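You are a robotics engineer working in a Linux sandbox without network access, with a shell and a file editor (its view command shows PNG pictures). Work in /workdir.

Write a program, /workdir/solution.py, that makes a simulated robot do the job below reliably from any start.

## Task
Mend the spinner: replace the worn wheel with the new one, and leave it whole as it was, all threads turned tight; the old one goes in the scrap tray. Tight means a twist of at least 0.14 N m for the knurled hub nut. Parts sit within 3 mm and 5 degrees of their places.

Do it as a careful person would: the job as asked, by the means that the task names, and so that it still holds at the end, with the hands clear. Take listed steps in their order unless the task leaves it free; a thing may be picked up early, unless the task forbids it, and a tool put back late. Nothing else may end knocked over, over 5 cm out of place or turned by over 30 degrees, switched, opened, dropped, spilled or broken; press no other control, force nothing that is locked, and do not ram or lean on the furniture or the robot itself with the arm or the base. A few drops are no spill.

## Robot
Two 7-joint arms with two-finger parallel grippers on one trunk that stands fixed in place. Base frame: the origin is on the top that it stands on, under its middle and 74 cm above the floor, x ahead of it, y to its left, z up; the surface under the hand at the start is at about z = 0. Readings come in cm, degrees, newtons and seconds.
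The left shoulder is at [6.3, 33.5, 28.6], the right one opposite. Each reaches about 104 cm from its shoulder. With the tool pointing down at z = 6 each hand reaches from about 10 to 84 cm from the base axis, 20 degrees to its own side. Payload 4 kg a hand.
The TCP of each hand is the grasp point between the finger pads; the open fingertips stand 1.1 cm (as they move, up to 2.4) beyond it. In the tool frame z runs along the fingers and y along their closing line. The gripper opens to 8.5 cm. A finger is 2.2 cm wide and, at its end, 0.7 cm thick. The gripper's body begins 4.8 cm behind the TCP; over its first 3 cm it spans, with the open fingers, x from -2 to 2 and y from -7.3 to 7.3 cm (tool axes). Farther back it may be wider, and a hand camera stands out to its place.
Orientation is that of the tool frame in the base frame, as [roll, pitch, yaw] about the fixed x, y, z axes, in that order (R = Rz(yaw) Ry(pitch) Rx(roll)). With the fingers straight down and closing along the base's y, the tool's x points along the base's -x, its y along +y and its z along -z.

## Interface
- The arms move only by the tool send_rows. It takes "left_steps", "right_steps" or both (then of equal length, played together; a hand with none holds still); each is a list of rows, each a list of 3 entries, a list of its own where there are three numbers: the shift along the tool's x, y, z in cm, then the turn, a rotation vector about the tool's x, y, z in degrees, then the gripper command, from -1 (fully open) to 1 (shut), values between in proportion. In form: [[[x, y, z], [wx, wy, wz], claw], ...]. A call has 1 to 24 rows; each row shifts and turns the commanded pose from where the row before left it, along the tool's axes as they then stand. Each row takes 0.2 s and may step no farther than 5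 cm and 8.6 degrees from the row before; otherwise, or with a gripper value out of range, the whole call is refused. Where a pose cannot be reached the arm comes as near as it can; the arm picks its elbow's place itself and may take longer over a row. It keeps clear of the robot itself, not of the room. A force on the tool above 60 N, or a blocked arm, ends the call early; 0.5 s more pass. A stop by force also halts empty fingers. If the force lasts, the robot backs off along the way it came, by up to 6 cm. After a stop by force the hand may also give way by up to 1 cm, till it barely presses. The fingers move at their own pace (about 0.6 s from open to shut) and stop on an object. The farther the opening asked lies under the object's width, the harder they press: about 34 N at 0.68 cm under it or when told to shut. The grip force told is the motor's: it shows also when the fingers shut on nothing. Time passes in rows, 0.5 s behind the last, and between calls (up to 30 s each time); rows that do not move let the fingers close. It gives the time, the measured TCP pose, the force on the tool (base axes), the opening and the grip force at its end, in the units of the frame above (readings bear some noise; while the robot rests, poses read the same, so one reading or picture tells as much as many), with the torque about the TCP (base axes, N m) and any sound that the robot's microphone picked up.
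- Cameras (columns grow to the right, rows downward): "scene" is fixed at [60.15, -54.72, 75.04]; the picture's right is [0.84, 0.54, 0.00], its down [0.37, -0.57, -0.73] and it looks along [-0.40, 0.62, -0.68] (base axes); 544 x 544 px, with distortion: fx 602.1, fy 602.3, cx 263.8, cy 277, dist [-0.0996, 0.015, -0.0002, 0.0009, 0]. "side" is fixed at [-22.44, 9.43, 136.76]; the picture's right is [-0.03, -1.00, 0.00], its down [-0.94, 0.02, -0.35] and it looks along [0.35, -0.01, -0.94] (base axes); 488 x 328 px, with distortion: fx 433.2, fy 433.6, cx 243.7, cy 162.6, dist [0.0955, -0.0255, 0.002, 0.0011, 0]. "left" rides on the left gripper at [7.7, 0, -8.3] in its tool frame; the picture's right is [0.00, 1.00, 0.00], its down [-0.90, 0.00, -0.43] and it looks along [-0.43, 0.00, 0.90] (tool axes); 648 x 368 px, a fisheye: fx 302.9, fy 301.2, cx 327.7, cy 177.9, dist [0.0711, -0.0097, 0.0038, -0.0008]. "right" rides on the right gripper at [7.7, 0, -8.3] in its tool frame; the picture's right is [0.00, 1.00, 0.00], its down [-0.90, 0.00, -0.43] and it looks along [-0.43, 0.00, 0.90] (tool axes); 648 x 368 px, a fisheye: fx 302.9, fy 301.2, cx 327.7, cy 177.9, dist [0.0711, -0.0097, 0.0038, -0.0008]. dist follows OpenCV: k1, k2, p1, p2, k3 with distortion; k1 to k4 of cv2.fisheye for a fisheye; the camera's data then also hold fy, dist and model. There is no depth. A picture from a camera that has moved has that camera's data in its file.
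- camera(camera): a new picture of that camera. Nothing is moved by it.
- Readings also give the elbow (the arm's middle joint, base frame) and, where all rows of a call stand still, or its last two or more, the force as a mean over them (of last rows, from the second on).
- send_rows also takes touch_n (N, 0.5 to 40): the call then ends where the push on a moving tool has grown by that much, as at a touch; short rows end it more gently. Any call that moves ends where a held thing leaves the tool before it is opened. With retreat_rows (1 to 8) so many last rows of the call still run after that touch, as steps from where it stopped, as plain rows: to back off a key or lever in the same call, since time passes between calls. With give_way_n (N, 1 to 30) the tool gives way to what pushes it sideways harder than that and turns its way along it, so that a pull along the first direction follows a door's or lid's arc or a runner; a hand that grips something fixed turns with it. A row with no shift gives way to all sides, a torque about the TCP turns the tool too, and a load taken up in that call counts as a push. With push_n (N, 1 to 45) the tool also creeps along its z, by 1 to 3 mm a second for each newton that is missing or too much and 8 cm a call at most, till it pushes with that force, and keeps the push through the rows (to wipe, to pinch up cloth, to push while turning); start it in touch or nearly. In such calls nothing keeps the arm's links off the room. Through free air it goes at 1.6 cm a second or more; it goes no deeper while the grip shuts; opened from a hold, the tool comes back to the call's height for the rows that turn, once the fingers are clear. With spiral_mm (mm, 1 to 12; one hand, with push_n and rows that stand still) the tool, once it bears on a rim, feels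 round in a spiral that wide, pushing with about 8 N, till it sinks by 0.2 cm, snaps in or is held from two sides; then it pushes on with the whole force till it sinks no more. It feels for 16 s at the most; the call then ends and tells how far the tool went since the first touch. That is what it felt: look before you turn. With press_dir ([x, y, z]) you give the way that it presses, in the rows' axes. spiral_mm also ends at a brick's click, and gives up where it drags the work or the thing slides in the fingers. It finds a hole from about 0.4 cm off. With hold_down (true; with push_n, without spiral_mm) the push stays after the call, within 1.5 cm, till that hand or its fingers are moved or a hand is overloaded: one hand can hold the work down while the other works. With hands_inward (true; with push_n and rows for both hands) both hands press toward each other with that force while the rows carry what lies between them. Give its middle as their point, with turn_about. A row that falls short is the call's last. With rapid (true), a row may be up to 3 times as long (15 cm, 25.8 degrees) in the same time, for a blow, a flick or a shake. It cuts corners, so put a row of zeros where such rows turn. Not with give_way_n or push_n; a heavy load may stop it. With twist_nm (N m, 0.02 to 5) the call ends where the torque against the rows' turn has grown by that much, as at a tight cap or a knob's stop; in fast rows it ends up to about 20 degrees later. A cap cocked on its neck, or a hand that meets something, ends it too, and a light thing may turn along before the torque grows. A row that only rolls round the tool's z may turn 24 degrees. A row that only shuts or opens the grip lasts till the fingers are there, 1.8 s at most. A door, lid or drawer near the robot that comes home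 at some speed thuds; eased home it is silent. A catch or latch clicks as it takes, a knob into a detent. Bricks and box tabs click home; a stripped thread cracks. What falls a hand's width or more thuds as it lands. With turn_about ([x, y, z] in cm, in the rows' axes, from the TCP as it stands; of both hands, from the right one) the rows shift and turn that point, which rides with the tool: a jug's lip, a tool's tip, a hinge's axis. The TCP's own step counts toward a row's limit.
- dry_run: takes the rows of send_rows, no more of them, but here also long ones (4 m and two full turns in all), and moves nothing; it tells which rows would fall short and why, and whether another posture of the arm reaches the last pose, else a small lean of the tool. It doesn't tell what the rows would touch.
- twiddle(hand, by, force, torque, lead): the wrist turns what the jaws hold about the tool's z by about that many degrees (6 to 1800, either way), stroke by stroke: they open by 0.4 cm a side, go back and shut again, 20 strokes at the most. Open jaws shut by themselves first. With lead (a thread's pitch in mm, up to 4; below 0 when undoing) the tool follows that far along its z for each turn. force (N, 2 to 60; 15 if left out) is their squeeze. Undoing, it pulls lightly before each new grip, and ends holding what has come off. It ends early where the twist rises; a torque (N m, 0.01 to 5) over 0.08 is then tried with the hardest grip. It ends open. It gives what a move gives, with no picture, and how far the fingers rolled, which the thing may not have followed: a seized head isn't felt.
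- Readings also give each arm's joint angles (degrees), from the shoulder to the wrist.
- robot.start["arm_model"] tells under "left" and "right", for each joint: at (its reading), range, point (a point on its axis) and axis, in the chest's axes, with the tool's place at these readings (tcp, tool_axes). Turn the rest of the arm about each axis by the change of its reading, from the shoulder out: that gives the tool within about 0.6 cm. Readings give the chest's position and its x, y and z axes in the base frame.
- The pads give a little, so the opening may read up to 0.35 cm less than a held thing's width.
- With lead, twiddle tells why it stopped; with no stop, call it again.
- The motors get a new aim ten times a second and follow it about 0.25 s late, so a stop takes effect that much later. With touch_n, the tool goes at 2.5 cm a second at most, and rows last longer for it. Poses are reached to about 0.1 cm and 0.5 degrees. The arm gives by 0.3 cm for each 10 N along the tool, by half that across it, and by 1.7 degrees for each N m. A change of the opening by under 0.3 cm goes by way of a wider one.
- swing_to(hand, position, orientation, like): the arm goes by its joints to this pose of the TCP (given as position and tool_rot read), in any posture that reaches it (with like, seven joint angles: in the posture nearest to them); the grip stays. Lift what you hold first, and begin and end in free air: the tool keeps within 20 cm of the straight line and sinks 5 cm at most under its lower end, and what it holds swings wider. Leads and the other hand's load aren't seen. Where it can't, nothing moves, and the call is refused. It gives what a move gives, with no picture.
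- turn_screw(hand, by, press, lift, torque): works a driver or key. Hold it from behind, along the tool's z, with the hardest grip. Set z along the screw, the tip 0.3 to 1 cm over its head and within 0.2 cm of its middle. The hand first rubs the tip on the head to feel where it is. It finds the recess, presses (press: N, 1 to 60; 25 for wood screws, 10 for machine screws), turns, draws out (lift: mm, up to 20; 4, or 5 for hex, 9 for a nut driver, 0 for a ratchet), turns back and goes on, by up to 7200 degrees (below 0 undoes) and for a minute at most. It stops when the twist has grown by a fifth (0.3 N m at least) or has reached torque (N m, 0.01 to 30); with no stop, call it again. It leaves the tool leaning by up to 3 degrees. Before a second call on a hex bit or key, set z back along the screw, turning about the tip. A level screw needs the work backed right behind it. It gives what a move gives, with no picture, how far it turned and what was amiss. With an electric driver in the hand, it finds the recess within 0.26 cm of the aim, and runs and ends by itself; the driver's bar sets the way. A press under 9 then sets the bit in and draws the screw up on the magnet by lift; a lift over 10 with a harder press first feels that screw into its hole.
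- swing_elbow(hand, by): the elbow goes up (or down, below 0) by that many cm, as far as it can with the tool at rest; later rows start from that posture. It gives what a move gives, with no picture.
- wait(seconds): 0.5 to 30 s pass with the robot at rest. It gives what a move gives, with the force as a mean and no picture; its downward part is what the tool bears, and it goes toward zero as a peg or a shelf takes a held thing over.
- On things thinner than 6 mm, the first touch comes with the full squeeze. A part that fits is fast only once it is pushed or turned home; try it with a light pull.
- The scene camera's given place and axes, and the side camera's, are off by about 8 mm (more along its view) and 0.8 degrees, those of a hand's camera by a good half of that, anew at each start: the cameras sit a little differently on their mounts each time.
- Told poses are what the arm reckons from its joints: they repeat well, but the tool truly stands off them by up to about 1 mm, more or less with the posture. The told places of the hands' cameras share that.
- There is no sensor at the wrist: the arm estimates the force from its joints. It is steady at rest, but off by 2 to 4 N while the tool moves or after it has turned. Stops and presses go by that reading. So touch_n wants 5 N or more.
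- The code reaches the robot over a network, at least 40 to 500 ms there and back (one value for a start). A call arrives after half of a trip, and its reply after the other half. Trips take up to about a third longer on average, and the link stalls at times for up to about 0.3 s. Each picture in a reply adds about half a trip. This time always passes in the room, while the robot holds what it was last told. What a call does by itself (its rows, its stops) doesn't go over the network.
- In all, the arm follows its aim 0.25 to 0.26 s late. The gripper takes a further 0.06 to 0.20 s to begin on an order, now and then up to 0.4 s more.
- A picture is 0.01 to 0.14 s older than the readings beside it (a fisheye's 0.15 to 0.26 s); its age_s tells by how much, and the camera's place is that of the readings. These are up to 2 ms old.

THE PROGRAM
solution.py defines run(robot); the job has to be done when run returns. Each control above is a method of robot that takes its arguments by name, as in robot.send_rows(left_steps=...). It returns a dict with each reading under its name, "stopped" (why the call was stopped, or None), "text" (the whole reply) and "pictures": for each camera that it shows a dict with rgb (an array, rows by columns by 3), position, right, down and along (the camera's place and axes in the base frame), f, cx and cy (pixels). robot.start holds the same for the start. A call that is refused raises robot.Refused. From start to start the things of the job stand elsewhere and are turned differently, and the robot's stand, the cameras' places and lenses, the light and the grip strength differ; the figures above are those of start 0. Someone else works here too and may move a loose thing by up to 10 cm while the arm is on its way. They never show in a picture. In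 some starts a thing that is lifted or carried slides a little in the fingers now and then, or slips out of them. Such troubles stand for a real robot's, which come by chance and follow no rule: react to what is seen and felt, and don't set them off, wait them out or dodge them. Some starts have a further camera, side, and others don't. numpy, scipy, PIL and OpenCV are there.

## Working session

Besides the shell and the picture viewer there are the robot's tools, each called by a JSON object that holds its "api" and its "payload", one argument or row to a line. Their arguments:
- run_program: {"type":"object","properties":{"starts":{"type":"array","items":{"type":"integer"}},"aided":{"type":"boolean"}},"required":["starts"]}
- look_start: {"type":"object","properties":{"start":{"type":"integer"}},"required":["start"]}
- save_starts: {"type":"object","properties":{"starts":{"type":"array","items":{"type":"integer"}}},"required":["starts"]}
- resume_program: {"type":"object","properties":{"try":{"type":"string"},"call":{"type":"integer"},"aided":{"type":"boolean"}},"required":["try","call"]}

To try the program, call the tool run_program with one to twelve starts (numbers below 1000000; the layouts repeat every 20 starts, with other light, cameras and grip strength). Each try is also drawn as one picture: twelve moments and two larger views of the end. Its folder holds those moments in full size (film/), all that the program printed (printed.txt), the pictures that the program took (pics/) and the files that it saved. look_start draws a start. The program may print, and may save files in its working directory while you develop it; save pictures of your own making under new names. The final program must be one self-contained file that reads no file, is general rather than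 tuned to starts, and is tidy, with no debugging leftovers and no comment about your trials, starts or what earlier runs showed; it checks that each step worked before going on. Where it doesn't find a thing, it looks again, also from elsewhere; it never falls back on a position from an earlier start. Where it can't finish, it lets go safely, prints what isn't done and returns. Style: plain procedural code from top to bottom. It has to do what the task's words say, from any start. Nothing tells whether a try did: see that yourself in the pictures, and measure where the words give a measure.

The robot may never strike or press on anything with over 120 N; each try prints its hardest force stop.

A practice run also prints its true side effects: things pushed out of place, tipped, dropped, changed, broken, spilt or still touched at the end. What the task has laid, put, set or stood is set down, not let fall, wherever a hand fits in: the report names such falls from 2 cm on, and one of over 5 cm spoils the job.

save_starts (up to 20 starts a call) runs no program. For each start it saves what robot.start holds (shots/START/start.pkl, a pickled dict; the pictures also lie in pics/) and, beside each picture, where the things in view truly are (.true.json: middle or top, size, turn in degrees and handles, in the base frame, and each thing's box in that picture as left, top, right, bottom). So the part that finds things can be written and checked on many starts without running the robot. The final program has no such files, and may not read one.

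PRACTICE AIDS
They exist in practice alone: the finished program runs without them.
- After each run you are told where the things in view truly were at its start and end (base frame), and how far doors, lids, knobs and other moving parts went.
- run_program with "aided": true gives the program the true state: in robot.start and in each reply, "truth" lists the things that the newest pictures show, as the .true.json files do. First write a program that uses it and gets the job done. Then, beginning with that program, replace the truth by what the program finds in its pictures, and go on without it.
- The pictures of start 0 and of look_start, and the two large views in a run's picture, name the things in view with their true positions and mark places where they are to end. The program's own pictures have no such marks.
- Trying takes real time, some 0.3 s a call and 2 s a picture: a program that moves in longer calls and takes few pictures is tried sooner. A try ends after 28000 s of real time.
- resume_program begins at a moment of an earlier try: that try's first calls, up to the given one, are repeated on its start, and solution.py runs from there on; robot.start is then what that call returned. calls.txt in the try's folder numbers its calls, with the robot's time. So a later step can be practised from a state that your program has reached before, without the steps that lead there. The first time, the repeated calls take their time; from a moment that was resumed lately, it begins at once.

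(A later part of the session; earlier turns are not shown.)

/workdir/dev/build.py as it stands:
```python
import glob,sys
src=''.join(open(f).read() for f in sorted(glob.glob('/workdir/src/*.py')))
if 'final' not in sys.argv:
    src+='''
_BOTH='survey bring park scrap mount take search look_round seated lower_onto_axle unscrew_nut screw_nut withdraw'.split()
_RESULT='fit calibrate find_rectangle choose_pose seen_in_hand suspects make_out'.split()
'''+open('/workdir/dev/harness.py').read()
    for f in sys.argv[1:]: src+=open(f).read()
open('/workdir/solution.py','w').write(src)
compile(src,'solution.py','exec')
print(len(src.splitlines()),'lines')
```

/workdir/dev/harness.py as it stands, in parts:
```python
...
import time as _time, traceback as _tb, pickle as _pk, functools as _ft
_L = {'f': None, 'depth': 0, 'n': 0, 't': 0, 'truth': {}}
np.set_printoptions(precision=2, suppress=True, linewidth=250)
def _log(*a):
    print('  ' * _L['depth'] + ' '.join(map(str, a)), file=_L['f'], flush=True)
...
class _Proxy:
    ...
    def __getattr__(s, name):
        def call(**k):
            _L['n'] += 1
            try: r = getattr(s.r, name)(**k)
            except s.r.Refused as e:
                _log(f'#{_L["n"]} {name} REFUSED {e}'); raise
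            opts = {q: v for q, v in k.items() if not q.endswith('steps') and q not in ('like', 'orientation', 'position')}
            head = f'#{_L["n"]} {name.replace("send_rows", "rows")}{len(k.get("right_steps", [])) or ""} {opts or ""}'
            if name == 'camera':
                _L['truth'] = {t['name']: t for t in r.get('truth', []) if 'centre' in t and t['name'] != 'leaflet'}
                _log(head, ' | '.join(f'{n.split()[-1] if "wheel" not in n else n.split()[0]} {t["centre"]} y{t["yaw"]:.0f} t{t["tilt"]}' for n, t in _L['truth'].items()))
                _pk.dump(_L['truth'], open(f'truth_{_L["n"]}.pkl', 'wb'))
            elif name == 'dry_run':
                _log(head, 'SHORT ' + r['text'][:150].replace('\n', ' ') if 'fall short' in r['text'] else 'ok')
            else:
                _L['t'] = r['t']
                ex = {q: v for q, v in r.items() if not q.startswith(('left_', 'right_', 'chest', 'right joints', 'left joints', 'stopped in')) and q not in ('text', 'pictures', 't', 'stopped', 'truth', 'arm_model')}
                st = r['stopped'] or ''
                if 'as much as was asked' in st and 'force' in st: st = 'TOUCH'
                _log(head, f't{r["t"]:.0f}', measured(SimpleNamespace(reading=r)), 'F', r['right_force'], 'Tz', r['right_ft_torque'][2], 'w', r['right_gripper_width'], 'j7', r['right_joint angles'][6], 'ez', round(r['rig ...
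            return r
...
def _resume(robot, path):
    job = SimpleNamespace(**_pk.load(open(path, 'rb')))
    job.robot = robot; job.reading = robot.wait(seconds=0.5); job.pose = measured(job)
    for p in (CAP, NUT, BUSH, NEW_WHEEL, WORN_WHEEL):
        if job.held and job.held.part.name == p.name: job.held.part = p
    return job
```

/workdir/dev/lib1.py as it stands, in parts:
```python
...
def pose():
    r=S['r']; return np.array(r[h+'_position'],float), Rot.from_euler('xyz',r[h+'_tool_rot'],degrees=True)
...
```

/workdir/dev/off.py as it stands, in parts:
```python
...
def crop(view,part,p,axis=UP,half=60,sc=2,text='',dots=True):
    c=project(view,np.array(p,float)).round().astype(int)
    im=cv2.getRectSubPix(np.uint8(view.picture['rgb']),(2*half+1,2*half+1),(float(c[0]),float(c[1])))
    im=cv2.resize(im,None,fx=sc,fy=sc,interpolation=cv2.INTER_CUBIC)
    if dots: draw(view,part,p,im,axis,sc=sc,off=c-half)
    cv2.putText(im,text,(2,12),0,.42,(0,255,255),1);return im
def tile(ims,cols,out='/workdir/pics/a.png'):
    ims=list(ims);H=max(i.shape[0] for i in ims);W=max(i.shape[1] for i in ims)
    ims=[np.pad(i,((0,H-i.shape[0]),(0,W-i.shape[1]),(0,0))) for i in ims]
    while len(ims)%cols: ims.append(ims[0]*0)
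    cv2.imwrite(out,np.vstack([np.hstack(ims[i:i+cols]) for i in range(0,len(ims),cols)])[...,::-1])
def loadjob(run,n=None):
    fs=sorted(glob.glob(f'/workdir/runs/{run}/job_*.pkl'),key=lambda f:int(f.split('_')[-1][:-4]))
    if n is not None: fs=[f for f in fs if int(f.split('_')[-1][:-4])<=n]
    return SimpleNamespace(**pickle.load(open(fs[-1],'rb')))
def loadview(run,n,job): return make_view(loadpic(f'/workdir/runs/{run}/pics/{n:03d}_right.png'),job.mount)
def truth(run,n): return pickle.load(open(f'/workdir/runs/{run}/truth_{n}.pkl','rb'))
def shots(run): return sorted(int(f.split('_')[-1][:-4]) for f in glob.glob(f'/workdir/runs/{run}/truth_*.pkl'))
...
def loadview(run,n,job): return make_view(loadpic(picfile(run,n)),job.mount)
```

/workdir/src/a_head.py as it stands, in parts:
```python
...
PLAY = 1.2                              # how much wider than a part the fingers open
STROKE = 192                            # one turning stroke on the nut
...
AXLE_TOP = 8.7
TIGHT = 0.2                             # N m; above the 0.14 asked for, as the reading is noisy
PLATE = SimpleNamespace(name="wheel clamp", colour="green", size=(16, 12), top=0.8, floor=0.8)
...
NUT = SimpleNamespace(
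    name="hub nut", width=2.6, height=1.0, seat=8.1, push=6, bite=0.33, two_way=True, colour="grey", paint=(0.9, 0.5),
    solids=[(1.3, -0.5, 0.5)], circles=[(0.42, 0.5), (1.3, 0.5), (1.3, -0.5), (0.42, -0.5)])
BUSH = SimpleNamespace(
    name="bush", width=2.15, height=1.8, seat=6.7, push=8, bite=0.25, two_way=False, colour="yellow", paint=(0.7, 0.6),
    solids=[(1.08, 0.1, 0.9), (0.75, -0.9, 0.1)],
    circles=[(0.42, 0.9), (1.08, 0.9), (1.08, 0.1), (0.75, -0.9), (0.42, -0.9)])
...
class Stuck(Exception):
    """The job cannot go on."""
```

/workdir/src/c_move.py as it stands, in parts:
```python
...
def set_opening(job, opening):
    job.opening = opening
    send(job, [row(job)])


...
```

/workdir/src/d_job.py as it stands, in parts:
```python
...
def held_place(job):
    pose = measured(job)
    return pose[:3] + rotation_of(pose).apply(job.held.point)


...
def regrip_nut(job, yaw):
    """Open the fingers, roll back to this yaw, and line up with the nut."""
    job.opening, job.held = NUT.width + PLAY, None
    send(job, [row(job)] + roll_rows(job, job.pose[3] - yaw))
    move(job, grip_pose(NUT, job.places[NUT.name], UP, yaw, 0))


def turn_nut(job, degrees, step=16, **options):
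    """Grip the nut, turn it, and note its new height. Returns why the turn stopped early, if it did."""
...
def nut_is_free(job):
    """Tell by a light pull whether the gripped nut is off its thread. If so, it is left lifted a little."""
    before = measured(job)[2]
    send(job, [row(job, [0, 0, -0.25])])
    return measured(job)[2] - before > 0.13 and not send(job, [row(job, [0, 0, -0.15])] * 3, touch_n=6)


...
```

```bash
cd /workdir && cat src/d_job.py
```

```text
# ---------------------------------------------------------------- finding a part again

def look_round(job, part, spot, radius):
    """Look at a spot from three sides. If the part is near it, note how it lies and tell so."""
    views = []
    job.opening = 8.5
    for side in (WORK_YAW + 90, WORK_YAW, WORK_YAW - 90):
        poses = [pose_for([*spot[:2], 1], [-2, 0, distance], side + aside, lean)
                 for distance in (13, 19) for aside in (-30, 0, 30) for lean in (0, 15, -15)]
        travel(job, choose_pose(job, poses, job.opening, part,
                                lambda pose: pose[2] / 2 + abs(pose[3] - side) / 15 + abs(pose[4]) / 5))
        views.append(look(job))
    found = []
    for first in range(3):
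        for place in suspects(job, views[first], part, spot, radius):
            found.append(make_out(job, views[first:] + views[:first], part, place))
        score, place, axis = max(found, key=lambda one: one[0], default=(0, None, None))
        if score > (0.5, 0.45, 0.38)[first]:
            job.places[part.name], job.axes[part.name] = place, settled(part, axis)
            return True
    return False


def settled(part, axis):
    """A measured axis, made exactly upright or level where it nearly is."""
    if part.two_way and axis[2] < 0:
        axis = -axis
    if abs(axis[2]) > 0.985:
        return np.sign(axis[2]) * UP
    return unit(axis * [1, 1, 0]) if abs(axis[2]) < 0.22 else axis


def search(job, part):
    """Find a part that has slipped or been moved: near where it was last, then all over the table."""
    if look_round(job, part, job.places[part.name], 17):
        return
    visited = []
    for lookout in LOOKOUTS:
        for place in suspects(job, overlook(job, lookout), part, job.axle, 80) + [job.axle]:
            if all(np.linalg.norm(place[:2] - other) > 4 for other in visited):
                visited.append(place[:2])
                if look_round(job, part, place, 10):
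                    return
    raise Stuck(f"the {part.name} cannot be found")


def see_again(job, part):
    """Measure the place of a part just under the hand. Returns how far that is from where it was thought to be."""
    place = job.places[part.name]
    job.places[part.name], score = fit([look(job)], part, place, 1.5, axis=job.axes[part.name])
    if score < 0.36:
        raise Slipped
    return np.linalg.norm(job.places[part.name] - place)


# ---------------------------------------------------------------- taking and leaving a part

def on_axle(job, part):
    place = job.places[part.name]
    return np.linalg.norm(place[:2] - job.axle) < 0.5 and place[2] > 4


def pinch(part, axis):
    """The width of the solid by which a part is held, and the way from the part's middle to that of the solid."""
    radius, bottom, top = part.solids[-1 if axis[2] < -0.7 else 0]
    return 2 * radius, (bottom + top) / 2 * axis


def off_ground(pose, opening, ground):
    """The pose, raised if a corner of the fingers would touch the ground."""
    corners = rotation_of(pose).apply([[side, 0, tip_reach(opening)] for side in (-1.1, 1.1)])
    return raised(pose, max(ground + 0.1 - pose[2] - corners[:, 2].min(), 0))


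def grip_pose(part, place, axis, yaw, lean):
    width, offset = pinch(part, axis)
    pose = pose_for(place + offset, [0, 0, tip_reach(width) - part.bite], yaw, lean)
    return off_ground(pose, width, place[2] - half_height(part, axis))


def grip_poses(part, place, axis):
    """All hand poses in which the fingers close across the part's axis."""
    heading = np.degrees(np.arctan2(axis[1], axis[0]))
    yaws = YAWS if abs(axis[2]) == 1 else np.arange(YAWS[0] + (heading - YAWS[0]) % 180, YAWS[-1], 180)
    return [grip_pose(part, place, axis, yaw, lean) for yaw in yaws for lean in LEANS]


def righting(part, pose, axis):
    """For a part taken in this pose: the lean at which to set it down, and the quarter turns it then still lacks."""
    x, _, z = rotation_of(pose).inv().apply(axis)
    lean = np.degrees(np.arctan2(x, -z))
    if part.two_way:
        lean = (lean + 90) % 180 - 90
    lacking = int(np.ceil((abs(lean) - LEANS[-1] - 2) / 90))
    return lean - 90 * np.sign(lean) * lacking, lacking


def held_place(job):
    pose = measured(job)
    return pose[:3] + rotation_of(pose).apply(job.held.point)


def close_on(job, part):
    """Shut the fingers and note how the part lies in them. Tells whether they closed on it."""
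    axis = job.axes[part.name]
    lean, lacking = righting(part, job.pose, axis)
    set_opening(job, 0)
    pose, width = measured(job), job.reading["right_gripper_width"]
    back = rotation_of(pose).inv()
    if abs(width - pinch(part, axis)[0]) < 0.35:
        job.held = SimpleNamespace(part=part, width=width, lean=lean, lacking=lacking, axis=back.apply(axis),
                                   point=back.apply(job.places[part.name] - pose[:3]) * [1, 0, 1])
    return job.held is not None


def seen_in_hand(job):
    """Where the camera sees the held part, in the tool frame."""
    pose = measured(job)
    place, _ = fit([look(job)], job.held.part, held_place(job), 1.0, axis=rotation_of(pose).apply(job.held.axis))
    return rotation_of(pose).inv().apply(place - pose[:3])


def let_go(job, part):
    """Open the fingers and raise them clear of the part."""
    if job.held:
        job.places[part.name] = held_place(job)
        job.axes[part.name] = settled(part, rotation_of(job.pose).apply(job.held.axis))
    job.held = None
    set_opening(job, part.width + PLAY)
    move(job, raised(job.pose, 2 * half_height(part, job.axes[part.name]) + 1), step=1.5)


def reach_round(job, part, lean):
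    """Bring the open fingers round a part, if possible so that it will stand upright at this lean."""
    place, axis = job.places[part.name], job.axes[part.name]

    def cost(pose):
        upright_at, lacking = righting(part, pose, axis)
        return 15 * lacking + min(abs(upright_at - lean), 20) / 4 + abs(pose[4]) / 15

    job.opening = part.width + PLAY
    pose = choose_pose(job, grip_poses(part, place, axis), job.opening, part, cost)
    above = raised(pose, 2 * half_height(part, axis) + 1)
    while above[2] < TRAVEL_HEIGHT and clearance(above, job.opening, obstacles(job, part)) < 0.8:
        above = raised(above, 1)
    travel(job, above)
    if not on_axle(job, part):
        if see_again(job, part) > 0.8:
            return False
        pose = grip_pose(part, job.places[part.name], axis, *pose[3:5])
        move(job, at_height(pose, above[2]))
    return feel_down(job, pose[2], step=0.4) < 0.2


def take(job, part, lean):
    """Take a part from the axle or from wherever it lies. Tells whether it is in the fingers."""
    threaded = on_axle(job, part)
    if threaded and part is NUT:
        unscrew_nut(job)
    elif not reach_round(job, part, lean):
        return False
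    if not close_on(job, part):
        let_go(job, part)
        raise Slipped
    if threaded:
        move(job, raised(job.pose, max(AXLE_TOP + 0.8 + part.height / 2 - held_place(job)[2], 0)), step=0.4)
    return True


def set_down(job, part, spot):
    """Carry the held part to a spot and leave it there. Tells whether there was room."""
    held, ground = job.held, ground_at(job, spot)
    place = np.append(spot, ground + (part.width if held.lacking == 1 else part.height) / 2)
    columns = obstacles(job, part)

    def next_grip(pose):
        if held.lacking != 1:
            return 0
        axis = settled(part, rotation_of(pose).apply(held.axis))
        return min(drawback(grip, part.width + PLAY, columns) + 15 * righting(part, grip, axis)[1]
                   for grip in grip_poses(part, place, axis))

    poses = [off_ground(pose_for(place, held.point, yaw, held.lean), held.width, ground) for yaw in YAWS]
    pose = choose_pose(job, poses, part.width + PLAY, part, next_grip)
    travel(job, raised(pose, 3.0))
    if feel_down(job, pose[2] + 0.5, step=0.5) > 0.25:
        return False
    feel_down(job, pose[2], beyond=0.6, step=0.12)
    let_go(job, part)
    job.places[part.name][2] = place[2]
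    see_again(job, part)
    return True


# ---------------------------------------------------------------- the nut's thread

def regrip_nut(job, yaw):
    """Open the fingers, roll back to this yaw, and line up with the nut."""
    job.opening, job.held = NUT.width + PLAY, None
    send(job, [row(job)] + roll_rows(job, job.pose[3] - yaw))
    move(job, grip_pose(NUT, job.places[NUT.name], UP, yaw, 0))


def turn_nut(job, degrees, step=16, **options):
    """Grip the nut, turn it, and note its new height. Returns why the turn stopped early, if it did."""
    job.opening, before = 0, job.pose[3]
    stopped = send(job, [row(job)] + roll_rows(job, degrees, step) + [row(job)], **options)
    if job.reading["right_gripper_width"] < NUT.width - 0.35:
        let_go(job, NUT)
        raise Slipped
    height = job.places[NUT.name][2] + PITCH * (job.pose[3] - before) / 360
    job.places[NUT.name] = np.append(job.axle, np.clip(height, NUT.seat, AXLE_TOP + 0.2))
    return stopped


def nut_is_free(job):
    """Tell by a light pull whether the gripped nut is off its thread. If so, it is left lifted a little."""
    before = measured(job)[2]
    send(job, [row(job, [0, 0, -0.25])])
    return measured(job)[2] - before > 0.13 and not send(job, [row(job, [0, 0, -0.15])] * 3, touch_n=6)


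def unscrew_nut(job):
    """Undo the nut stroke by stroke until it follows a light pull."""
    job.opening = NUT.width + PLAY
    pose = grip_pose(NUT, job.places[NUT.name], UP, WORK_YAW - STROKE / 2, 0)
    travel(job, raised(pose, 2))
    feel_down(job, pose[2], step=0.4)
    for _ in range(30):
        turn_nut(job, -STROKE)
        before = measured(job)[2]
        if nut_is_free(job):
            job.places[NUT.name][2] += measured(job)[2] - before
            return
        regrip_nut(job, pose[3])
    raise Stuck("the hub nut does not come off")


def screw_nut(job):
    """Turn the nut, held on the start of its thread, until it bears the twist asked for. Tells whether it does."""
    yaw = job.pose[3]
    job.places[NUT.name] = held_place(job)
    turn_nut(job, STROKE, push_n=5)
    if nut_is_free(job):
        return False
    for _ in range(22):
        regrip_nut(job, yaw)
        if turn_nut(job, STROKE, twist_nm=TIGHT + 0.05) or job.places[NUT.name][2] <= NUT.seat:
            regrip_nut(job, WORK_YAW + 30)
            turn_nut(job, 60, step=6)
            regrip_nut(job, WORK_YAW + 30)
            if "twist" in (turn_nut(job, 60, step=3, twist_nm=TIGHT) or "").replace("torque", "twist"):
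                return True
    raise Stuck("the hub nut does not turn tight")


# ---------------------------------------------------------------- the steps

def survey(job):
    """Find the spinner, the tray, the new wheel and the free table, and learn how the camera sits."""
    cap = wheel = None
    views = []
    for lookout in LOOKOUTS:
        views.append(overlook(job, lookout))
        job.plate = job.plate or find_rectangle(views[-1], PLATE)
        cap = find_cap(views[-1], job.plate) if job.plate else None
        if cap is not None:
            break
    else:
        raise Stuck("the spinner cannot be found")

    sightings = []
    job.opening = 8.5
    for point, yaw in (([4, 7, 14], -30), ([0.5, 0, 3], -30), ([0.5, 0, 3], -120), ([0.5, 0, 3], -210),
                       ([4, -6, 8], -180)):
        move(job, pose_for(cap, point, yaw))
        view = look(job)
        place, score = fit([view], CAP, cap, 2.0, depth=1.5)
        if score > 0.33:
            sightings.append((view, place))
    if len(sightings) < 4:
        raise Stuck("the hub cap cannot be made out from near")
    job.mount, job.axle = calibrate(sightings)

    job.plate = find_rectangle(remount(views[-1], job.mount), PLATE) or job.plate
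    for k, lookout in enumerate(LOOKOUTS):
        view = remount(views[k], job.mount) if k < len(views) else overlook(job, lookout)
        job.tray = job.tray or find_rectangle(view, TRAY)
        wheel = find_new_wheel(view, job.plate) if wheel is None else wheel
        if job.tray and wheel is not None:
            break
    else:
        raise Stuck("the new wheel or the scrap tray cannot be found")
    job.places = {part.name: np.append(job.axle, part.seat) for part in PARTS}
    job.axes = {part.name: UP for part in PARTS}
    job.places[NEW_WHEEL.name] = wheel
    job.table, job.walls = map_table(job, remount(views[0], job.mount))


def park(job, part):
    """Leave the held part on a free spot of the table. Tells whether it stands upright."""
    for spot in free_spots(job, part):
        if set_down(job, part, spot):
            return job.axes[part.name][2] == 1
    raise Stuck(f"there is no room to set the {part.name} down")


def in_tray(job, part):
    """Look for the tray anew, and tell whether the part is seen in it."""
    for lookout in LOOKOUTS:
        view = overlook(job, lookout)
        tray = find_rectangle(view, TRAY)
        if tray:
            job.tray = tray
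            place, score = fit([view], part, [*tray.middle, TRAY.floor + part.height / 2], 5)
            return score > 0.3 and within(tray, place, -part.width / 2 + 0.5)
    raise Stuck("the scrap tray cannot be found")


def scrap(job, part):
    """Lay the held part in the scrap tray. Tells whether it lies there."""
    if not set_down(job, part, job.tray.middle):
        park(job, part)
    return in_tray(job, part)


def tray_lean(job, part):
    """The lean that the hand needs to reach into the tray."""
    place = np.append(job.tray.middle, TRAY.floor + part.height / 2)
    return choose_pose(job, grip_poses(part, place, UP), part.width + PLAY, part)[4]


def lower_onto_axle(job, part):
    """Lower the held part over the axle, feeling round where it catches. Tells whether it got to its height."""
    goal = job.pose[2] + (AXLE_TOP + 0.2 if part is NUT else part.seat) - held_place(job)[2]
    for _ in range(4):
        if feel_down(job, goal, beyond=0.3) < 0.17:
            send(job, [row(job)] * 3, push_n=part.push)
            return True
        send(job, [row(job)] * 2, push_n=part.push, spiral_mm=4)
    return False


def seated(job, part):
    """Feel, with the fingertips astride the axle, whether the part's top is where it belongs."""
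    job.opening = max(part.width / 2 - 0.3, 1.3)
    pose = pose_for([*job.axle, part.seat + part.height / 2], [0, 0, tip_reach(job.opening)], job.pose[3])
    move(job, at_height(pose, job.pose[2]))
    proud = feel_down(job, pose[2], beyond=0.5, step=0.3)
    if proud < -0.25:
        raise Slipped
    job.places[part.name] = np.append(job.axle, part.seat + proud)
    return proud < 0.13


def mount(job, part):
    """Fit the held part on the axle; one that has slid in the fingers is set down instead. Tells whether it sits."""
    at_first = seen_in_hand(job)
    yaw = WORK_YAW + STROKE / 2 if part is NUT else WORK_YAW
    travel(job, pose_for([*job.axle, AXLE_TOP + 1 + part.height / 2], job.held.point, yaw))
    slid = np.linalg.norm(seen_in_hand(job) - at_first) > 0.1 or np.linalg.norm(at_first - job.held.point) > 0.3
    if slid or not lower_onto_axle(job, part) or (part is NUT and not screw_nut(job)):
        move(job, at_height(job.pose, TRAVEL_HEIGHT), step=0.5)
        park(job, part)
        return False
    let_go(job, part)
    return seated(job, part)


def bring(job, part, deliver):
    """Take a part and deliver it, beginning again whenever it slips, has been moved or needs a better grip."""
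    for _ in range(12):
        try:
            lean = tray_lean(job, part) if deliver is scrap else 0
            if not take(job, part, lean):
                continue
            if deliver is not park and (job.held.lacking or abs(job.held.lean - lean) > 3):
                park(job, part)
            elif deliver(job, part):
                return
        except Slipped:
            move(job, at_height(job.pose, max(job.pose[2], TRAVEL_HEIGHT)))
            search(job, part)
    raise Stuck(f"the {part.name} could not be brought to its place")


def withdraw(job):
    """Stand down whatever is still held, and take the hand clear."""
    held, job.held = job.held, None
    if held:
        feel_down(job, 2.0)
    set_opening(job, min(job.reading["right_gripper_width"] + PLAY, 8.5))
    send(job, rows_through(job, [at_height(job.pose, max(job.pose[2], 25))], 2.0))


def run(robot):
    job = SimpleNamespace(robot=robot, reading=robot.start, opening=8.5, held=None, mount=np.zeros(6),
                          plate=None, tray=None)
    job.pose = measured(job)
    steps = [("take off", park, CAP), ("take off", park, NUT), ("take off", park, BUSH), ("scrap", scrap, WORN_WHEEL),
             ("fit", mount, NEW_WHEEL), ("fit", mount, BUSH), ("screw on", mount, NUT), ("fit", mount, CAP)]
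    try:
        clear_the_table(job)
        survey(job)
        while steps:
            _, deliver, part = steps[0]
            bring(job, part, deliver)
            steps.pop(0)
            if not steps and not in_tray(job, WORN_WHEEL):
                steps.append(("scrap", scrap, WORN_WHEEL))
        print("The spinner is mended and the worn wheel lies in the scrap tray.")
    except (Stuck, robot.Refused) as trouble:
        print(f"Stopped: {trouble}.")
        print("Not done: " + ", ".join(f"{verb} the {part.name}" for verb, _, part in steps) + ".")
    withdraw(job)
```

```bash
cd /workdir && dev/ev 015_start8 015_start0 015_start3 015_start4; dev/lg 015_start8 '>screw_nut' 70 170
```

```text
== 015_start8
 
[hub cap park] take@15 park@20  
[hub nut park] take@27 unscrew_nut@27 park@78  
[bush park] take@85 park@90  
[worn wheel scrap] take@98 scrap@103  
[new wheel mount] take@114 park@120 DROP@122 search@123 look_round@123 take@132 mount@139 seated@146  
[bush mount] take@148 mount@154 seated@166  
[hub nut mount] take@168 mount@174 park@178 take@185 mount@191 park@195 take@202 mount@208 park@212 take@220 mount@226 park@230 DROP@232 search@233 look_round@233 take@242 mount@248 screw_nut@253 seated@266 take@269 unscrew_nut@269 mount@280 screw_nut@285 seated@298 take@301 unscrew_nut@301 mount@320 screw_nut@325 seated@347 take@350 unscrew_nut@350 mount@373 screw_nut@379 seated@404 take@407 unscrew_nut@407 mount@434 screw_nut@439 seated@473 take@476 unscrew_nut@476 mount@511 screw_nut@516 seated@529 take@532 unscrew_nut@532 mount@547 screw_nut@552 seated@565 take@568 unscrew_nut@568 mount@583 screw_nut@588 seated@601 
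== 015_start0
 
[hub cap park] take@15 park@20  
[hub nut park] take@27 unscrew_nut@27 park@82  
[bush park] take@89 park@94  
[worn wheel scrap] take@102 scrap@107  
[new wheel mount] take@118 park@125 take@132 mount@138 seated@145  
[bush mount] take@147 mount@153 seated@160  
[hub nut mount] take@162 mount@168 screw_nut@173 seated@192 take@195 unscrew_nut@195 mount@214 screw_nut@220 seated@272 take@275 unscrew_nut@275 mount@310 screw_nut@315 seated@370 take@373 unscrew_nut@373 mount@420 screw_nut@425 seated@450 take@453 unscrew_nut@453 mount@476 screw_nut@482 seated@528 take@531 unscrew_nut@531 mount@570 screw_nut@576 seated@598 take@601 unscrew_nut@601 mount@616 screw_nut@621 seated@676  
[hub cap mount] take@678 mount@684 seated@691 
== 015_start3
 
[hub cap park] take@15 park@20  
[hub nut park] take@27 unscrew_nut@27 park@78  
[bush park] take@85 park@90  
[worn wheel scrap] take@98 scrap@103  
[new wheel mount] take@114 mount@120 seated@127  
[bush mount] take@129 search@133 look_round@133 take@142 mount@148 DROP@150 search@151 look_round@151 take@160 park@166 take@173 search@177 look_round@177 look_round@191 take@200 search@204 look_round@204 take@214 search@219 look_round@219 take@228 search@232 look_round@232 take@242 search@246 look_round@246 take@255 search@260 look_round@260 take@269 search@274 look_round@274 look_round@288 look_round@297 look_round@307 look_round@317 take@327 search@331 look_round@331 take@341 search@345 look_round@345 
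== 015_start4
 
[hub cap park] take@15 park@20  
[hub nut park] take@27 unscrew_nut@27 park@78  
[bush park] take@85 park@90  
[worn wheel scrap] take@98 scrap@103  
[new wheel mount] take@114 mount@120 seated@127  
[bush mount] take@129 mount@135 park@139 take@147 mount@153 seated@160  
[hub nut mount] take@162 mount@168 park@172 take@179 mount@185 park@189 take@196 mount@202 park@206 take@213 mount@219 park@223 take@230 mount@236 park@240 take@247 mount@253 park@257 take@265 mount@271 park@275 take@282 mount@288 park@292 take@299 mount@305 park@309 take@316 mount@322 park@326 take@333 mount@339 screw_nut@344 seated@387  
[hub cap mount] take@389 mount@395 seated@402 
 >screw_nut [call 253]
 #254 rows15 {'push_n': 5} t511 [17. -2.95 10.86 -216.3 -0. 0.] Fz 5.1 Tz 0.37 w 2.52 
 #255 rows1 t512 [17. -2.95 10.86 -216.2 0. 0.] Fz -0.3 Tz 0.27 w 2.52 
 #256 rows14 t516 [16.99 -2.97 10.86 -23.6 -0. 0.3] Fz 0.4 Tz -0.02 w 3.83 
 #257 rows4 t517 [16.95 -3. 10.72 -23.8 0. 0.2] Fz 0.7 Tz -0.02 w 3.83 
 #258 rows15 {'twist_nm': 0.25} t520 [17.01 -2.96 10.7 -65.9 -0.1 0.2] Fz -1.3 Tz 0.01 w 2.59 stopped in row 5 (right hand): the torque grew by the amount asked; the comm
 #259 rows3 t522 [17.03 -2.97 10.74 -90.1 -0.1 -0.] Fz -0.8 Tz 0.0 w 3.76 
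 #260 rows4 t523 [16.99 -2.97 10.84 -89.9 -0.1 0.1] Fz -1.2 Tz 0.31 w 3.76 
 #261 rows13 t527 [17.03 -2.98 10.82 -150. -0.1 0.1] Fz -1.7 Tz 0.18 w 2.59 
 #262 rows5 t529 [16.95 -2.96 10.89 -89.8 0.2 0.2] Fz -0.9 Tz -0.02 w 3.89 
 #263 rows4 t530 [16.96 -2.96 10.89 -90.1 0.2 0.2] Fz -0.9 Tz 0.09 w 3.89 
 #264 rows23 {'twist_nm': 0.2} t533 [17.03 -2.94 10.91 -100.8 -0. -0.1] Fz 0.1 Tz -0.16 w 2.59 stopped in row 7 (right hand): the torque grew by the amount asked; the com
 <screw_nut = True
 #265 rows1 t534 [17.03 -2.94 10.91 -100.8 -0. -0.1] Fz 0.2 Tz 0.0 w 3.89 
 #266 rows5 t536 [17.07 -2.89 12.9 -100.8 -0. -0.1] Fz -0.7 Tz 0.18 w 3.89 
 >seated hub nut [call 266]
 #267 rows4 t537 [17.02 -2.96 12.9 -100.8 -0. -0.1] Fz -0.4 Tz 0.06 w 1.28 
 #268 rows8 T t539 [16.94 -2.89 11.72 -100.8 -0. -0.1] Fz 1.1 Tz 0.03 w 1.28 TOUCH 
 #269 rows4 T t540 [16.96 -2.91 11.72 -100.8 -0. -0.1] Fz 0.4 Tz -0.17 w 1.28 TOUCH 
 <seated = False
 <mount = False
 >take hub nut 0 [call 269]
 >unscrew_nut [call 269]
 #270 rows20 t545 [16.99 -2.98 12.81 -215.9 0. -0.2] Fz 0.0 Tz 0.08 w 3.76 
 #271 rows5 T t546 [16.95 -2.93 10.79 -215.9 0. -0.2] Fz -0.3 Tz -0.01 w 3.76 
 #272 rows15 t550 [17.08 -3.02 10.87 -23.7 -0.2 0.1] Fz 0.6 Tz -0.17 w 2.56 
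 #273 rows1 t551 [17.08 -3.02 10.87 -23.8 -0.2 0.1] Fz -5.9 Tz -0.21 w 2.56 
 #274 rows14 t555 [16.93 -2.95 11.05 -216.2 -0.1 0.] Fz 0.4 Tz 0.14 w 3.83 
 #275 rows4 t556 [16.92 -2.98 10.95 -215.9 0. 0.] Fz 0.1 Tz 0.03 w 3.83 
 #276 rows15 t560 [17.06 -2.99 10.92 -23.3 -0.2 -0.3] Fz 1.6 Tz -0.15 w 2.59 
 #277 rows1 t561 [16.99 -2.87 11.16 -23.5 -0.1 -0.2] Fz 1.5 Tz -0.09 w 2.59 
 #278 rows3 T t562 [16.94 -2.95 11.53 -23.8 -0.1 -0.2] Fz -1.5 Tz -0.1 w 2.59 
 #279 rows1 t563 [16.98 -2.96 11.6 -23.8 -0.1 -0.2] Fz -0.4 Tz -0.13 w 2.59 
 #280 rows5 t565 [16.97 -2.96 12.07 -23.8 -0.1 -0.2] Fz -0.9 Tz -0.01 w 2.59 
 <take = True
 >mount hub nut [call 280]
 #281 camera new [17.0,-3.0,5.8] y111 t0 | bush [17.0,-3.0,6.7] y-85 t0 | nut [16.9,-2.9,10.1] y68 t0 | cap [22.8,11.0,1.1] y-81 t0 | worn [21.7,-29.8,1.4] y-149 t0
 <fit () hub nut [16.97 -2.97 9.98] 1.000 axis=[-0. 0. 1.] = ([17. -2.95 9.98] 0.509) err [0.1 -0.05 -0.12]
 <seen_in_hand = [-0.02 0.03 2.09]
 #282 rows5 t567 [17.03 -2.95 12.24 -23.8 -0.1 -0.2] Fz -0.6 Tz 0.04 w 2.59 
 #283 camera new [17.0,-3.0,5.8] y111 t0 | bush [17.0,-3.0,6.7] y-85 t0 | nut [16.9,-2.9,10.2] y68 t0 | cap [22.8,11.0,1.1] y-81 t0 | worn [21.7,-29.8,1.4] y-149 t0
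 <fit () hub nut [17.03 -2.96 10.15] 1.000 axis=[-0. 0. 1.] = ([17.04 -2.93 10.15] 0.474) err [0.14 -0.03 -0.05]
 <seen_in_hand = [0. 0.03 2.09]
 >lower_onto_axle hub nut [call 283]
 #284 rows7 T t569 [17.05 -2.99 10.92 -23.8 -0.1 -0.2] Fz 0.8 Tz -0.06 w 2.59 TOUCH 
 #285 rows3 {'push_n': 6} t570 [17.05 -2.99 10.92 -23.8 -0.2 -0.2] Fz 6.8 Tz 0.02 w 2.59 
 <lower_onto_axle = True
 >screw_nut [call 285]
 #286 rows15 {'push_n': 5} t576 [17.01 -2.97 10.83 -216.1 -0.2 -0.1] Fz 5.0 Tz -0.01 w 2.59 
 #287 rows1 t577 [17.01 -2.97 10.83 -216.1 -0.2 -0.1] Fz 0.0 Tz 0.07 w 2.59 
 #288 rows14 t581 [17.02 -2.92 10.89 -23.7 0.1 0.2] Fz 0.8 Tz 0.14 w 3.8 
 #289 rows4 t582 [17. -2.91 10.54 -23.9 -0.4 -0.1] Fz -0.7 Tz -0.12 w 3.8 
 #290 rows15 {'twist_nm': 0.25} t588 [17.1 -3.02 10.49 -215.9 0.1 0.2] Fz -0.6 Tz 0.15 w 2.52 stopped in row 15 (right hand): the torque grew by the amount asked; the com
 #291 rows9 t590 [17.11 -3.03 10.46 -89.9 -0.4 -0.] Fz 0.4 Tz -0.13 w 3.83 
 #292 rows4 t592 [16.94 -2.97 10.73 -90.2 -0.4 0.] Fz -0.9 Tz 0.17 w 3.83 
 #293 rows13 t595 [17.06 -2.97 10.71 -150.3 0.1 0.] Fz 0.1 Tz 0.16 w 2.52 
 #294 rows5 t597 [16.98 -2.96 10.79 -89.6 0.2 0.2] Fz 0.7 Tz 0.21 w 3.83 
 #295 rows4 t599 [16.98 -2.97 10.79 -89.9 0.2 0.1] Fz 0.7 Tz -0.04 w 3.83 
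 #296 rows23 {'twist_nm': 0.2} t601 [17.03 -2.96 10.79 -98.3 0.2 0.2] Fz -1.3 Tz 0.11 w 2.52 stopped in row 5 (right hand): the torque grew by the amount asked; the comma
 <screw_nut = True
 #297 rows1 t602 [17.03 -2.97 10.79 -98.3 0.2 0.2] Fz -1.0 Tz 0.21 w 3.83 
 #298 rows5 t604 [16.98 -2.99 12.79 -98.3 0.2 0.2] Fz -1.5 Tz -0.01 w 3.83 
 >seated hub nut [call 298]
 #299 rows4 t605 [16.98 -2.99 12.78 -98.3 0.2 0.2] Fz -1.5 Tz -0.04 w 1.31 
 #300 rows8 T t607 [17.05 -2.91 11.67 -98.3 -0.1 -0.2] Fz 1.0 Tz 0.31 w 1.31 TOUCH 
 #301 rows4 T t608 [17.04 -2.92 11.67 -98.3 -0.1 -0.2] Fz 2.1 Tz -0.19 w 1.31 TOUCH 
 <seated = False
 <mount = False
 >take hub nut 0 [call 301]
 >unscrew_nut [call 301]
```

```bash
cd /workdir && python - <<'E'
import re
p='src/d_job.py'; s=open(p).read()
a=s.index('def screw_nut(job):'); b=s.index('# ---------------------------------------------------------------- the steps')
s=s[:a]+'''def twist_at_rest(job):
    return job.robot.wait(seconds=1)["right_ft_torque"][2]


def borne_twist(job):
    """Wind the gripped nut on in small steps, then let go of it. Returns the most twist that it bore."""
    twists = []
    for _ in range(5):
        turn_nut(job, 7, step=4)
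        twists.append(twist_at_rest(job))
    set_opening(job, NUT.width + PLAY)
    return max(twists) - twist_at_rest(job)


def screw_nut(job):
    """Turn the nut, held on the start of its thread, until it is tight. Tells whether the thread took."""
    yaw = job.pose[3]
    job.places[NUT.name] = held_place(job)
    turn_nut(job, STROKE, push_n=5)
    if nut_is_free(job):
        return False
    for _ in range(22):
        near_seat = job.places[NUT.name][2] <= NUT.seat
        regrip_nut(job, yaw)
        turn_nut(job, STROKE - 35 * near_seat)
        if near_seat and borne_twist(job) > TIGHT:
            return True
    raise Stuck("the hub nut does not turn tight")


'''+s[b:]
open(p,'w').write(s)
h=open('dev/harness.py').read()
h=h.replace("""            _L['n'] += 1
""","""            _L['n'] += 1
            if _time.time() - _L['t0'] > _L['cap'] and not _L.get('over'):
                _L['over'] = True; raise TimeoutError('harness time cap')
""").replace("'truth': {}}","'truth': {}, 't0': _time.time(), 'cap': 1500}").replace("r['right_gripper_width'], 'j7'","r['right_gripper_width'], 'g', round(r['right_gripper_force']), 'j7'")
open('dev/harness.py','w').write(h)
E
cat > dev/exp10.py <<'E'

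def _run(robot):
    job=_resume(robot,'/workdir/runs/015_start8/job_253.pkl')
    job.held=None; job.opening=3.8
    job.places[NUT.name]=np.append(job.axle,8.8)
    for k in range(14):
        regrip_nut(job,-24)
        turn_nut(job,STROKE-35)
        _log('TWIST',k,borne_twist(job),job.places[NUT.name][2])
        robot.camera(camera='right')
E
python dev/build.py dev/exp10.py; ls runs/015_start8/job_25*
```

```text
1049 lines
runs/015_start8/job_251.pkl
runs/015_start8/job_253.pkl
```

{"api": "resume_program", "payload": {
  "try": "015_start8",
  "call": 257,
  "aided": true
}}

```text
start 8: the program ran to its end; ended at 879 s after 226 calls; force stops 0; side effects: none; picture: runs/016_start8/film.png
truly, at the start (base frame, cm): new wheel middle [16.8, -14.9, 1.0], turned 62.0 degrees; hub cap middle [17.0, -3.0, 8.0], turned -90.0 degrees; worn wheel middle [17.0, -3.0, 5.8], turned -90.0 degrees; scrap tray top [22.0, -30.0, 0.4], turned -90.0 degrees; leaflet middle [46.0, 4.0, 13.3], turned -96.0 degrees; scrap tray middle [22.0, -30.0, 1.3], turned -90.0 degrees
truly, at the end (base frame, cm): new wheel middle [17.0, -3.0, 5.8], turned 111.0 degrees; brass axle bush middle [17.0, -3.0, 6.7], turned -85.0 degrees; knurled hub nut middle [17.0, -3.0, 8.1], turned -10.0 degrees; hub cap middle [22.8, 11.0, 1.1], turned -81.0 degrees; worn wheel middle [21.7, -29.8, 1.4], turned -149.0 degrees; scrap tray top [22.0, -30.0, 0.4], turned -90.0 degrees; scrap tray middle [22.0, -30.0, 1.3], turned -90.0 degrees; leaflet middle [46.0, 4.0, 13.3], turned -96.0 degrees
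sim 878.7 real 294 calls 226
```

```bash
cd /workdir && grep -E "wait|TWIST|camera" runs/016_start8/log.txt | sed -E 's/.*wait.*Tz ([-0-9.]+) w ([0-9.]+) g ([0-9]+).*/\1(\3)/; s/.*(nut \[[^|]*).*/\1@/' | tr '\n' ' ' | tr '@' '\n'
```

```text
-0.05(0) 0.18(37) 0.05(36) 0.09(36) 0.22(37) 0.1(37) -0.03(0) TWIST 0 0.25 8.733333339495568 nut [17.0, -3.0, 8.8] y-32 t0 
 0.12(37) 0.06(37) 0.1(37) 0.12(36) 0.17(37) 0.19(0) TWIST 1 -0.01999999999999999 8.666666676140753 nut [17.0, -3.0, 8.7] y131 t0 
 0.13(37) 0.1(37) -0.09(37) 0.07(36) -0.03(37) 0.18(0) TWIST 2 -0.04999999999999999 8.600000007933527 nut [17.0, -3.0, 8.6] y-59 t0 
 -0.04(37) 0.11(37) 0.16(37) 0.1(36) 0.21(37) 0.11(0) TWIST 3 0.09999999999999999 8.533333344578713 nut [17.0, -3.0, 8.6] y107 t0 
 0.12(37) 0.11(37) 0.23(37) 0.14(37) 0.1(37) 0.03(0) TWIST 4 0.2 8.466666679452604 nut [17.0, -3.0, 8.5] y-83 t0 
 0.15(36) 0.06(37) 0.14(37) 0.02(37) 0.06(37) -0.11(0) TWIST 5 0.26 8.400000012131025 nut [17.0, -3.0, 8.4] y86 t0 
 0.16(37) -0.09(37) 0.35(37) -0.01(36) 0.03(37) -0.06(0) TWIST 6 0.41 8.333333344809446 nut [17.0, -3.0, 8.4] y-108 t0 
 0.19(37) 0.04(37) 0.04(36) 0.07(37) 0.28(37) 0.07(0) TWIST 7 0.21000000000000002 8.266666672211274 nut [17.0, -3.0, 8.3] y60 t0 
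 0.16(37) 0.19(37) 0.36(37) 0.09(37) 0.05(37) 0.06(0) TWIST 8 0.3 8.200000011476106 nut [17.0, -3.0, 8.2] y-133 t0 
 0.14(36) 0.02(37) 0.02(37) 0.07(37) 0.19(36) 0.22(0) TWIST 9 -0.03 8.133333338877934 nut [17.0, -3.0, 8.2] y37 t0 
 0.44(37) 0.25(37) 0.25(37) 0.59(37) 0.35(36) 0.29(0) TWIST 10 0.3 8.1 nut [17.0, -3.0, 8.1] y-10 t0 
 0.37(36) 0.28(37) 0.12(36) 0.34(37) 0.32(36) -0.08(0) TWIST 11 0.45 8.1 nut [17.0, -3.0, 8.1] y-10 t0 
 0.56(37) 0.1(36) 0.18(37) 0.4(37) 0.34(37) 0.19(0) TWIST 12 0.37000000000000005 8.1 nut [17.0, -3.0, 8.1] y-10 t0 
 0.37(36) 0.27(37) 0.16(36) 0.4(37) 0.52(36) 0.1(0) TWIST 13 0.42000000000000004 8.1 nut [17.0, -3.0, 8.1] y-10 t0 
 nut [17.0, -3.0, 8.1] y-10 t0 
 
```

```bash
cd /workdir && cat > dev/exp10.py <<'E'

def _run(robot):
    for s in (0.5,4):
        rs=[robot.wait(seconds=s) for k in range(14)]
        print(s,[r['right_ft_torque'][2] for r in rs],[r['right_force'][2] for r in rs])
    print(rs[-1]['text'][:1200])
E
python dev/build.py dev/exp10.py
```

```text
1045 lines
```

{"api": "resume_program", "payload": {
  "try": "015_start8",
  "call": 257,
  "aided": true
}}

```text
start 8: the program ran to its end; ended at 597 s after 29 calls; force stops 0; side effects: none; picture: runs/017_start8/film.png
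truly, at the start (base frame, cm): new wheel middle [16.8, -14.9, 1.0], turned 62.0 degrees; hub cap middle [17.0, -3.0, 8.0], turned -90.0 degrees; worn wheel middle [17.0, -3.0, 5.8], turned -90.0 degrees; scrap tray top [22.0, -30.0, 0.4], turned -90.0 degrees; leaflet middle [46.0, 4.0, 13.3], turned -96.0 degrees; scrap tray middle [22.0, -30.0, 1.3], turned -90.0 degrees
truly, at the end (base frame, cm): new wheel middle [17.0, -3.0, 5.8], turned 111.0 degrees; brass axle bush middle [17.0, -3.0, 6.7], turned -85.0 degrees; knurled hub nut middle [17.0, -3.0, 8.8], turned 159.0 degrees; hub cap middle [22.8, 11.0, 1.1], turned -81.0 degrees; worn wheel middle [21.7, -29.8, 1.4], turned -149.0 degrees; scrap tray top [22.0, -30.0, 0.4], turned -90.0 degrees; leaflet middle [46.0, 4.0, 13.3], turned -96.0 degrees; scrap tray middle [22.0, -30.0, 1.3], turned -90.0 degrees
0.5 [-0.05, 0.0, 0.03, 0.05, 0.07, 0.12, 0.06, 0.06, 0.08, 0.0, -0.02, -0.02, 0.03, 0.03] [0.3, 0.3, 0.2, 0.2, 0.3, 0.2, 0.3, 0.4, 0.4, 0.3, 0.3, 0.2, 0.4, 0.4]
4 [0.15, 0.06, 0.04, -0.05, -0.08, 0.0, 0.02, 0.15, 0.17, 0.19, 0.21, 0.03, 0.0, 0.2] [0.1, -0.1, -0.1, 0.1, 0.6, 0.8, 1.1, 0.7, 1.4, 1.3, 0.9, 1.0, 0.5, 0.6]
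t: 596.7
left_position: [32.01, 43.0, 51.99]
left_tool_rot: [-179.8, -0.2, -0.1]
left_force: [-1.4, -5.1, 1.3]
left_mean force: [-1.66, -5.19, 1.24]
left_ft_torque: [0.52, -0.35, 0.19]
left_gripper_width: 8.51
left_gripper_force: 0.1
left_joint angles: [3.0, -2.4, 22.5, 69.2, 1.2, 112.8, 20.1]
left_elbow: [4.5, 33.7, 70.6]
right_position: [16.98, -3.01, 10.73]
right_tool_rot: [179.8, 0.0, 156.2]
right_force: [-2.2, 0.6, 0.6]
right_mean force: [-2.19, 0.41, 0.59]
right_ft_torque: [-0.09, -0.31, 0.2]
right_gripper_width: 3.83
right_gripper_force: 0.0
right_joint angles: [33.1, 29.4, -49.2, 125.3, 35.6, 39.9, 49.2]
right_elbow: [23.4, -22.61, 65.5]
chest position: [-0.01, 0.0, 28.58]
chest axes: [[1.0, 0.0, 0.0], [0.0, 1.0, 0.0], [0.0, 0.0, 1.0]]
sim 596.7 real 40 calls 29
```

```bash
cd /workdir && python - <<'E'
p='src/d_job.py'; s=open(p).read()
a=s.index('def twist_at_rest(job):'); b=s.index('# ---------------------------------------------------------------- the steps')
s=s[:a]+'''def borne_twist(job):
    """The twist that the nut bears, from the drop in the torque reading each time the fingers let go of it."""
    twists = []
    for _ in range(8):
        turn_nut(job, 7.5, step=4)
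        wound_up = job.reading["right_ft_torque"][2]
        set_opening(job, NUT.width + 0.6)
        twists.append(wound_up - job.reading["right_ft_torque"][2])
    return np.percentile(twists, 70)


def screw_nut(job):
    """Turn the nut, held on the start of its thread, until it is tight. Tells whether the thread took."""
    yaw = job.pose[3]
    job.places[NUT.name] = held_place(job)
    turn_nut(job, STROKE, push_n=5)
    if nut_is_free(job):
        return False
    for _ in range(22):
        down = job.places[NUT.name][2] <= NUT.seat
        regrip_nut(job, yaw)
        turn_nut(job, STROKE - 60 * down)
        if down and borne_twist(job) > TIGHT:
            return True
    raise Stuck("the hub nut does not turn tight")


'''+s[b:]
open(p,'w').write(s)
E
sed -i 's/^TIGHT = 0.2  /TIGHT = 0.17 /' src/a_head.py
cat > dev/t20.py <<'E'
exec(open('dev/off.py').read())
run='015_start3'
ims=[]
for n in shots(run):
    if n<150: continue
    T=truth(run,n).get('brass axle bush')
    if not T: continue
    job=loadjob(run,n);v=loadview(run,n,job)
    print(n,T['centre'],T['yaw'],T['tilt'],v.eye,{k:T[k] for k in T if k not in('centre','yaw','tilt','name')} if n<156 else '')
    if len(ims)<12 and n>165: ims.append(crop(v,BUSH,np.array(T['centre'],float),half=40,sc=4,text=str(n),dots=False))
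tile(ims,4)
E
python dev/t20.py | head -30
```

```text
154 [32.2, 19.0, 1.0] -1.0 90 [11.01 15.82 22.8 ] {'size': [2.2, 2.1, 1.8], 'foot_top_z': [-0.4, 2.5]}
157 [32.2, 19.0, 1.0] -1.0 90 [24.37 19.51 22.84] 
160 [32.2, 19.0, 1.0] -1.0 90 [28.12  6.09 22.84] 
163 [32.2, 19.0, 1.0] -1.0 90 [31.49 26.35 15.03] 
173 [15.2, 13.9, 1.0] -93.0 90 [22.32 14.08 14.66] 
176 [15.2, 13.9, 1.0] -93.0 90 [12.24 14.   17.52] 
181 [15.2, 13.9, 1.0] -93.0 90 [10.1  22.58 22.73] 
184 [15.2, 13.9, 1.0] -93.0 90 [19.87 22.59 22.78] 
187 [15.2, 13.9, 1.0] -93.0 90 [23.54  9.19 22.78] 
191 [15.2, 13.9, 1.0] -93.0 90 [30.1   0.06 49.46] 
197 [15.2, 13.9, 1.0] -93.0 90 [ 34.72 -26.05  24.57] 
203 [15.2, 13.9, 1.0] -93.0 90 [ 40.22 -26.17  23.53] 
214 [15.2, 13.9, 1.0] -93.0 90 [ 33.92 -26.82  24.55] 
225 [15.2, 13.9, 1.0] -93.0 90 [ 31.88 -18.47  30.31] 
231 [15.2, 13.9, 1.0] -93.0 90 [ 38.92 -22.8   23.77] 
239 [15.2, 13.9, 1.0] -93.0 90 [ 32.72 -20.66  30.41] 
245 [15.2, 13.9, 1.0] -93.0 90 [ 40.15 -24.42  22.79] 
255 [15.2, 13.9, 1.0] -93.0 90 [ 40.13 -24.84  22.87] 
259 [15.2, 13.9, 1.0] -93.0 90 [ 30.28 -12.99  25.08] 
263 [15.2, 13.9, 1.0] -93.0 90 [ 20.91 -13.43  22.73] 
266 [15.2, 13.9, 1.0] -93.0 90 [ 30.56 -16.33  30.33] 
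269 [15.2, 13.9, 1.0] -93.0 90 [ 32.78 -20.11  24.57] 
273 [15.2, 13.9, 1.0] -93.0 90 [ 39.91 -22.63  22.88] 
281 [15.2, 13.9, 1.0] -93.0 90 [ 33.07 -20.13  30.4 ] 
288 [15.2, 13.9, 1.0] -93.0 90 [30.11  0.02 49.51] 
294 [15.2, 13.9, 1.0] -93.0 90 [ 34.79 -26.77  24.51] 
304 [15.2, 13.9, 1.0] -93.0 90 [ 33.86 -20.52  30.43] 
311 [15.2, 13.9, 1.0] -93.0 90 [ 11.56 -19.9   28.79] 
321 [15.2, 13.9, 1.0] -93.0 90 [ 6.22 19.28 22.67] 
324 [15.2, 13.9, 1.0] -93.0 90 [19.61 22.96 22.72] 
```

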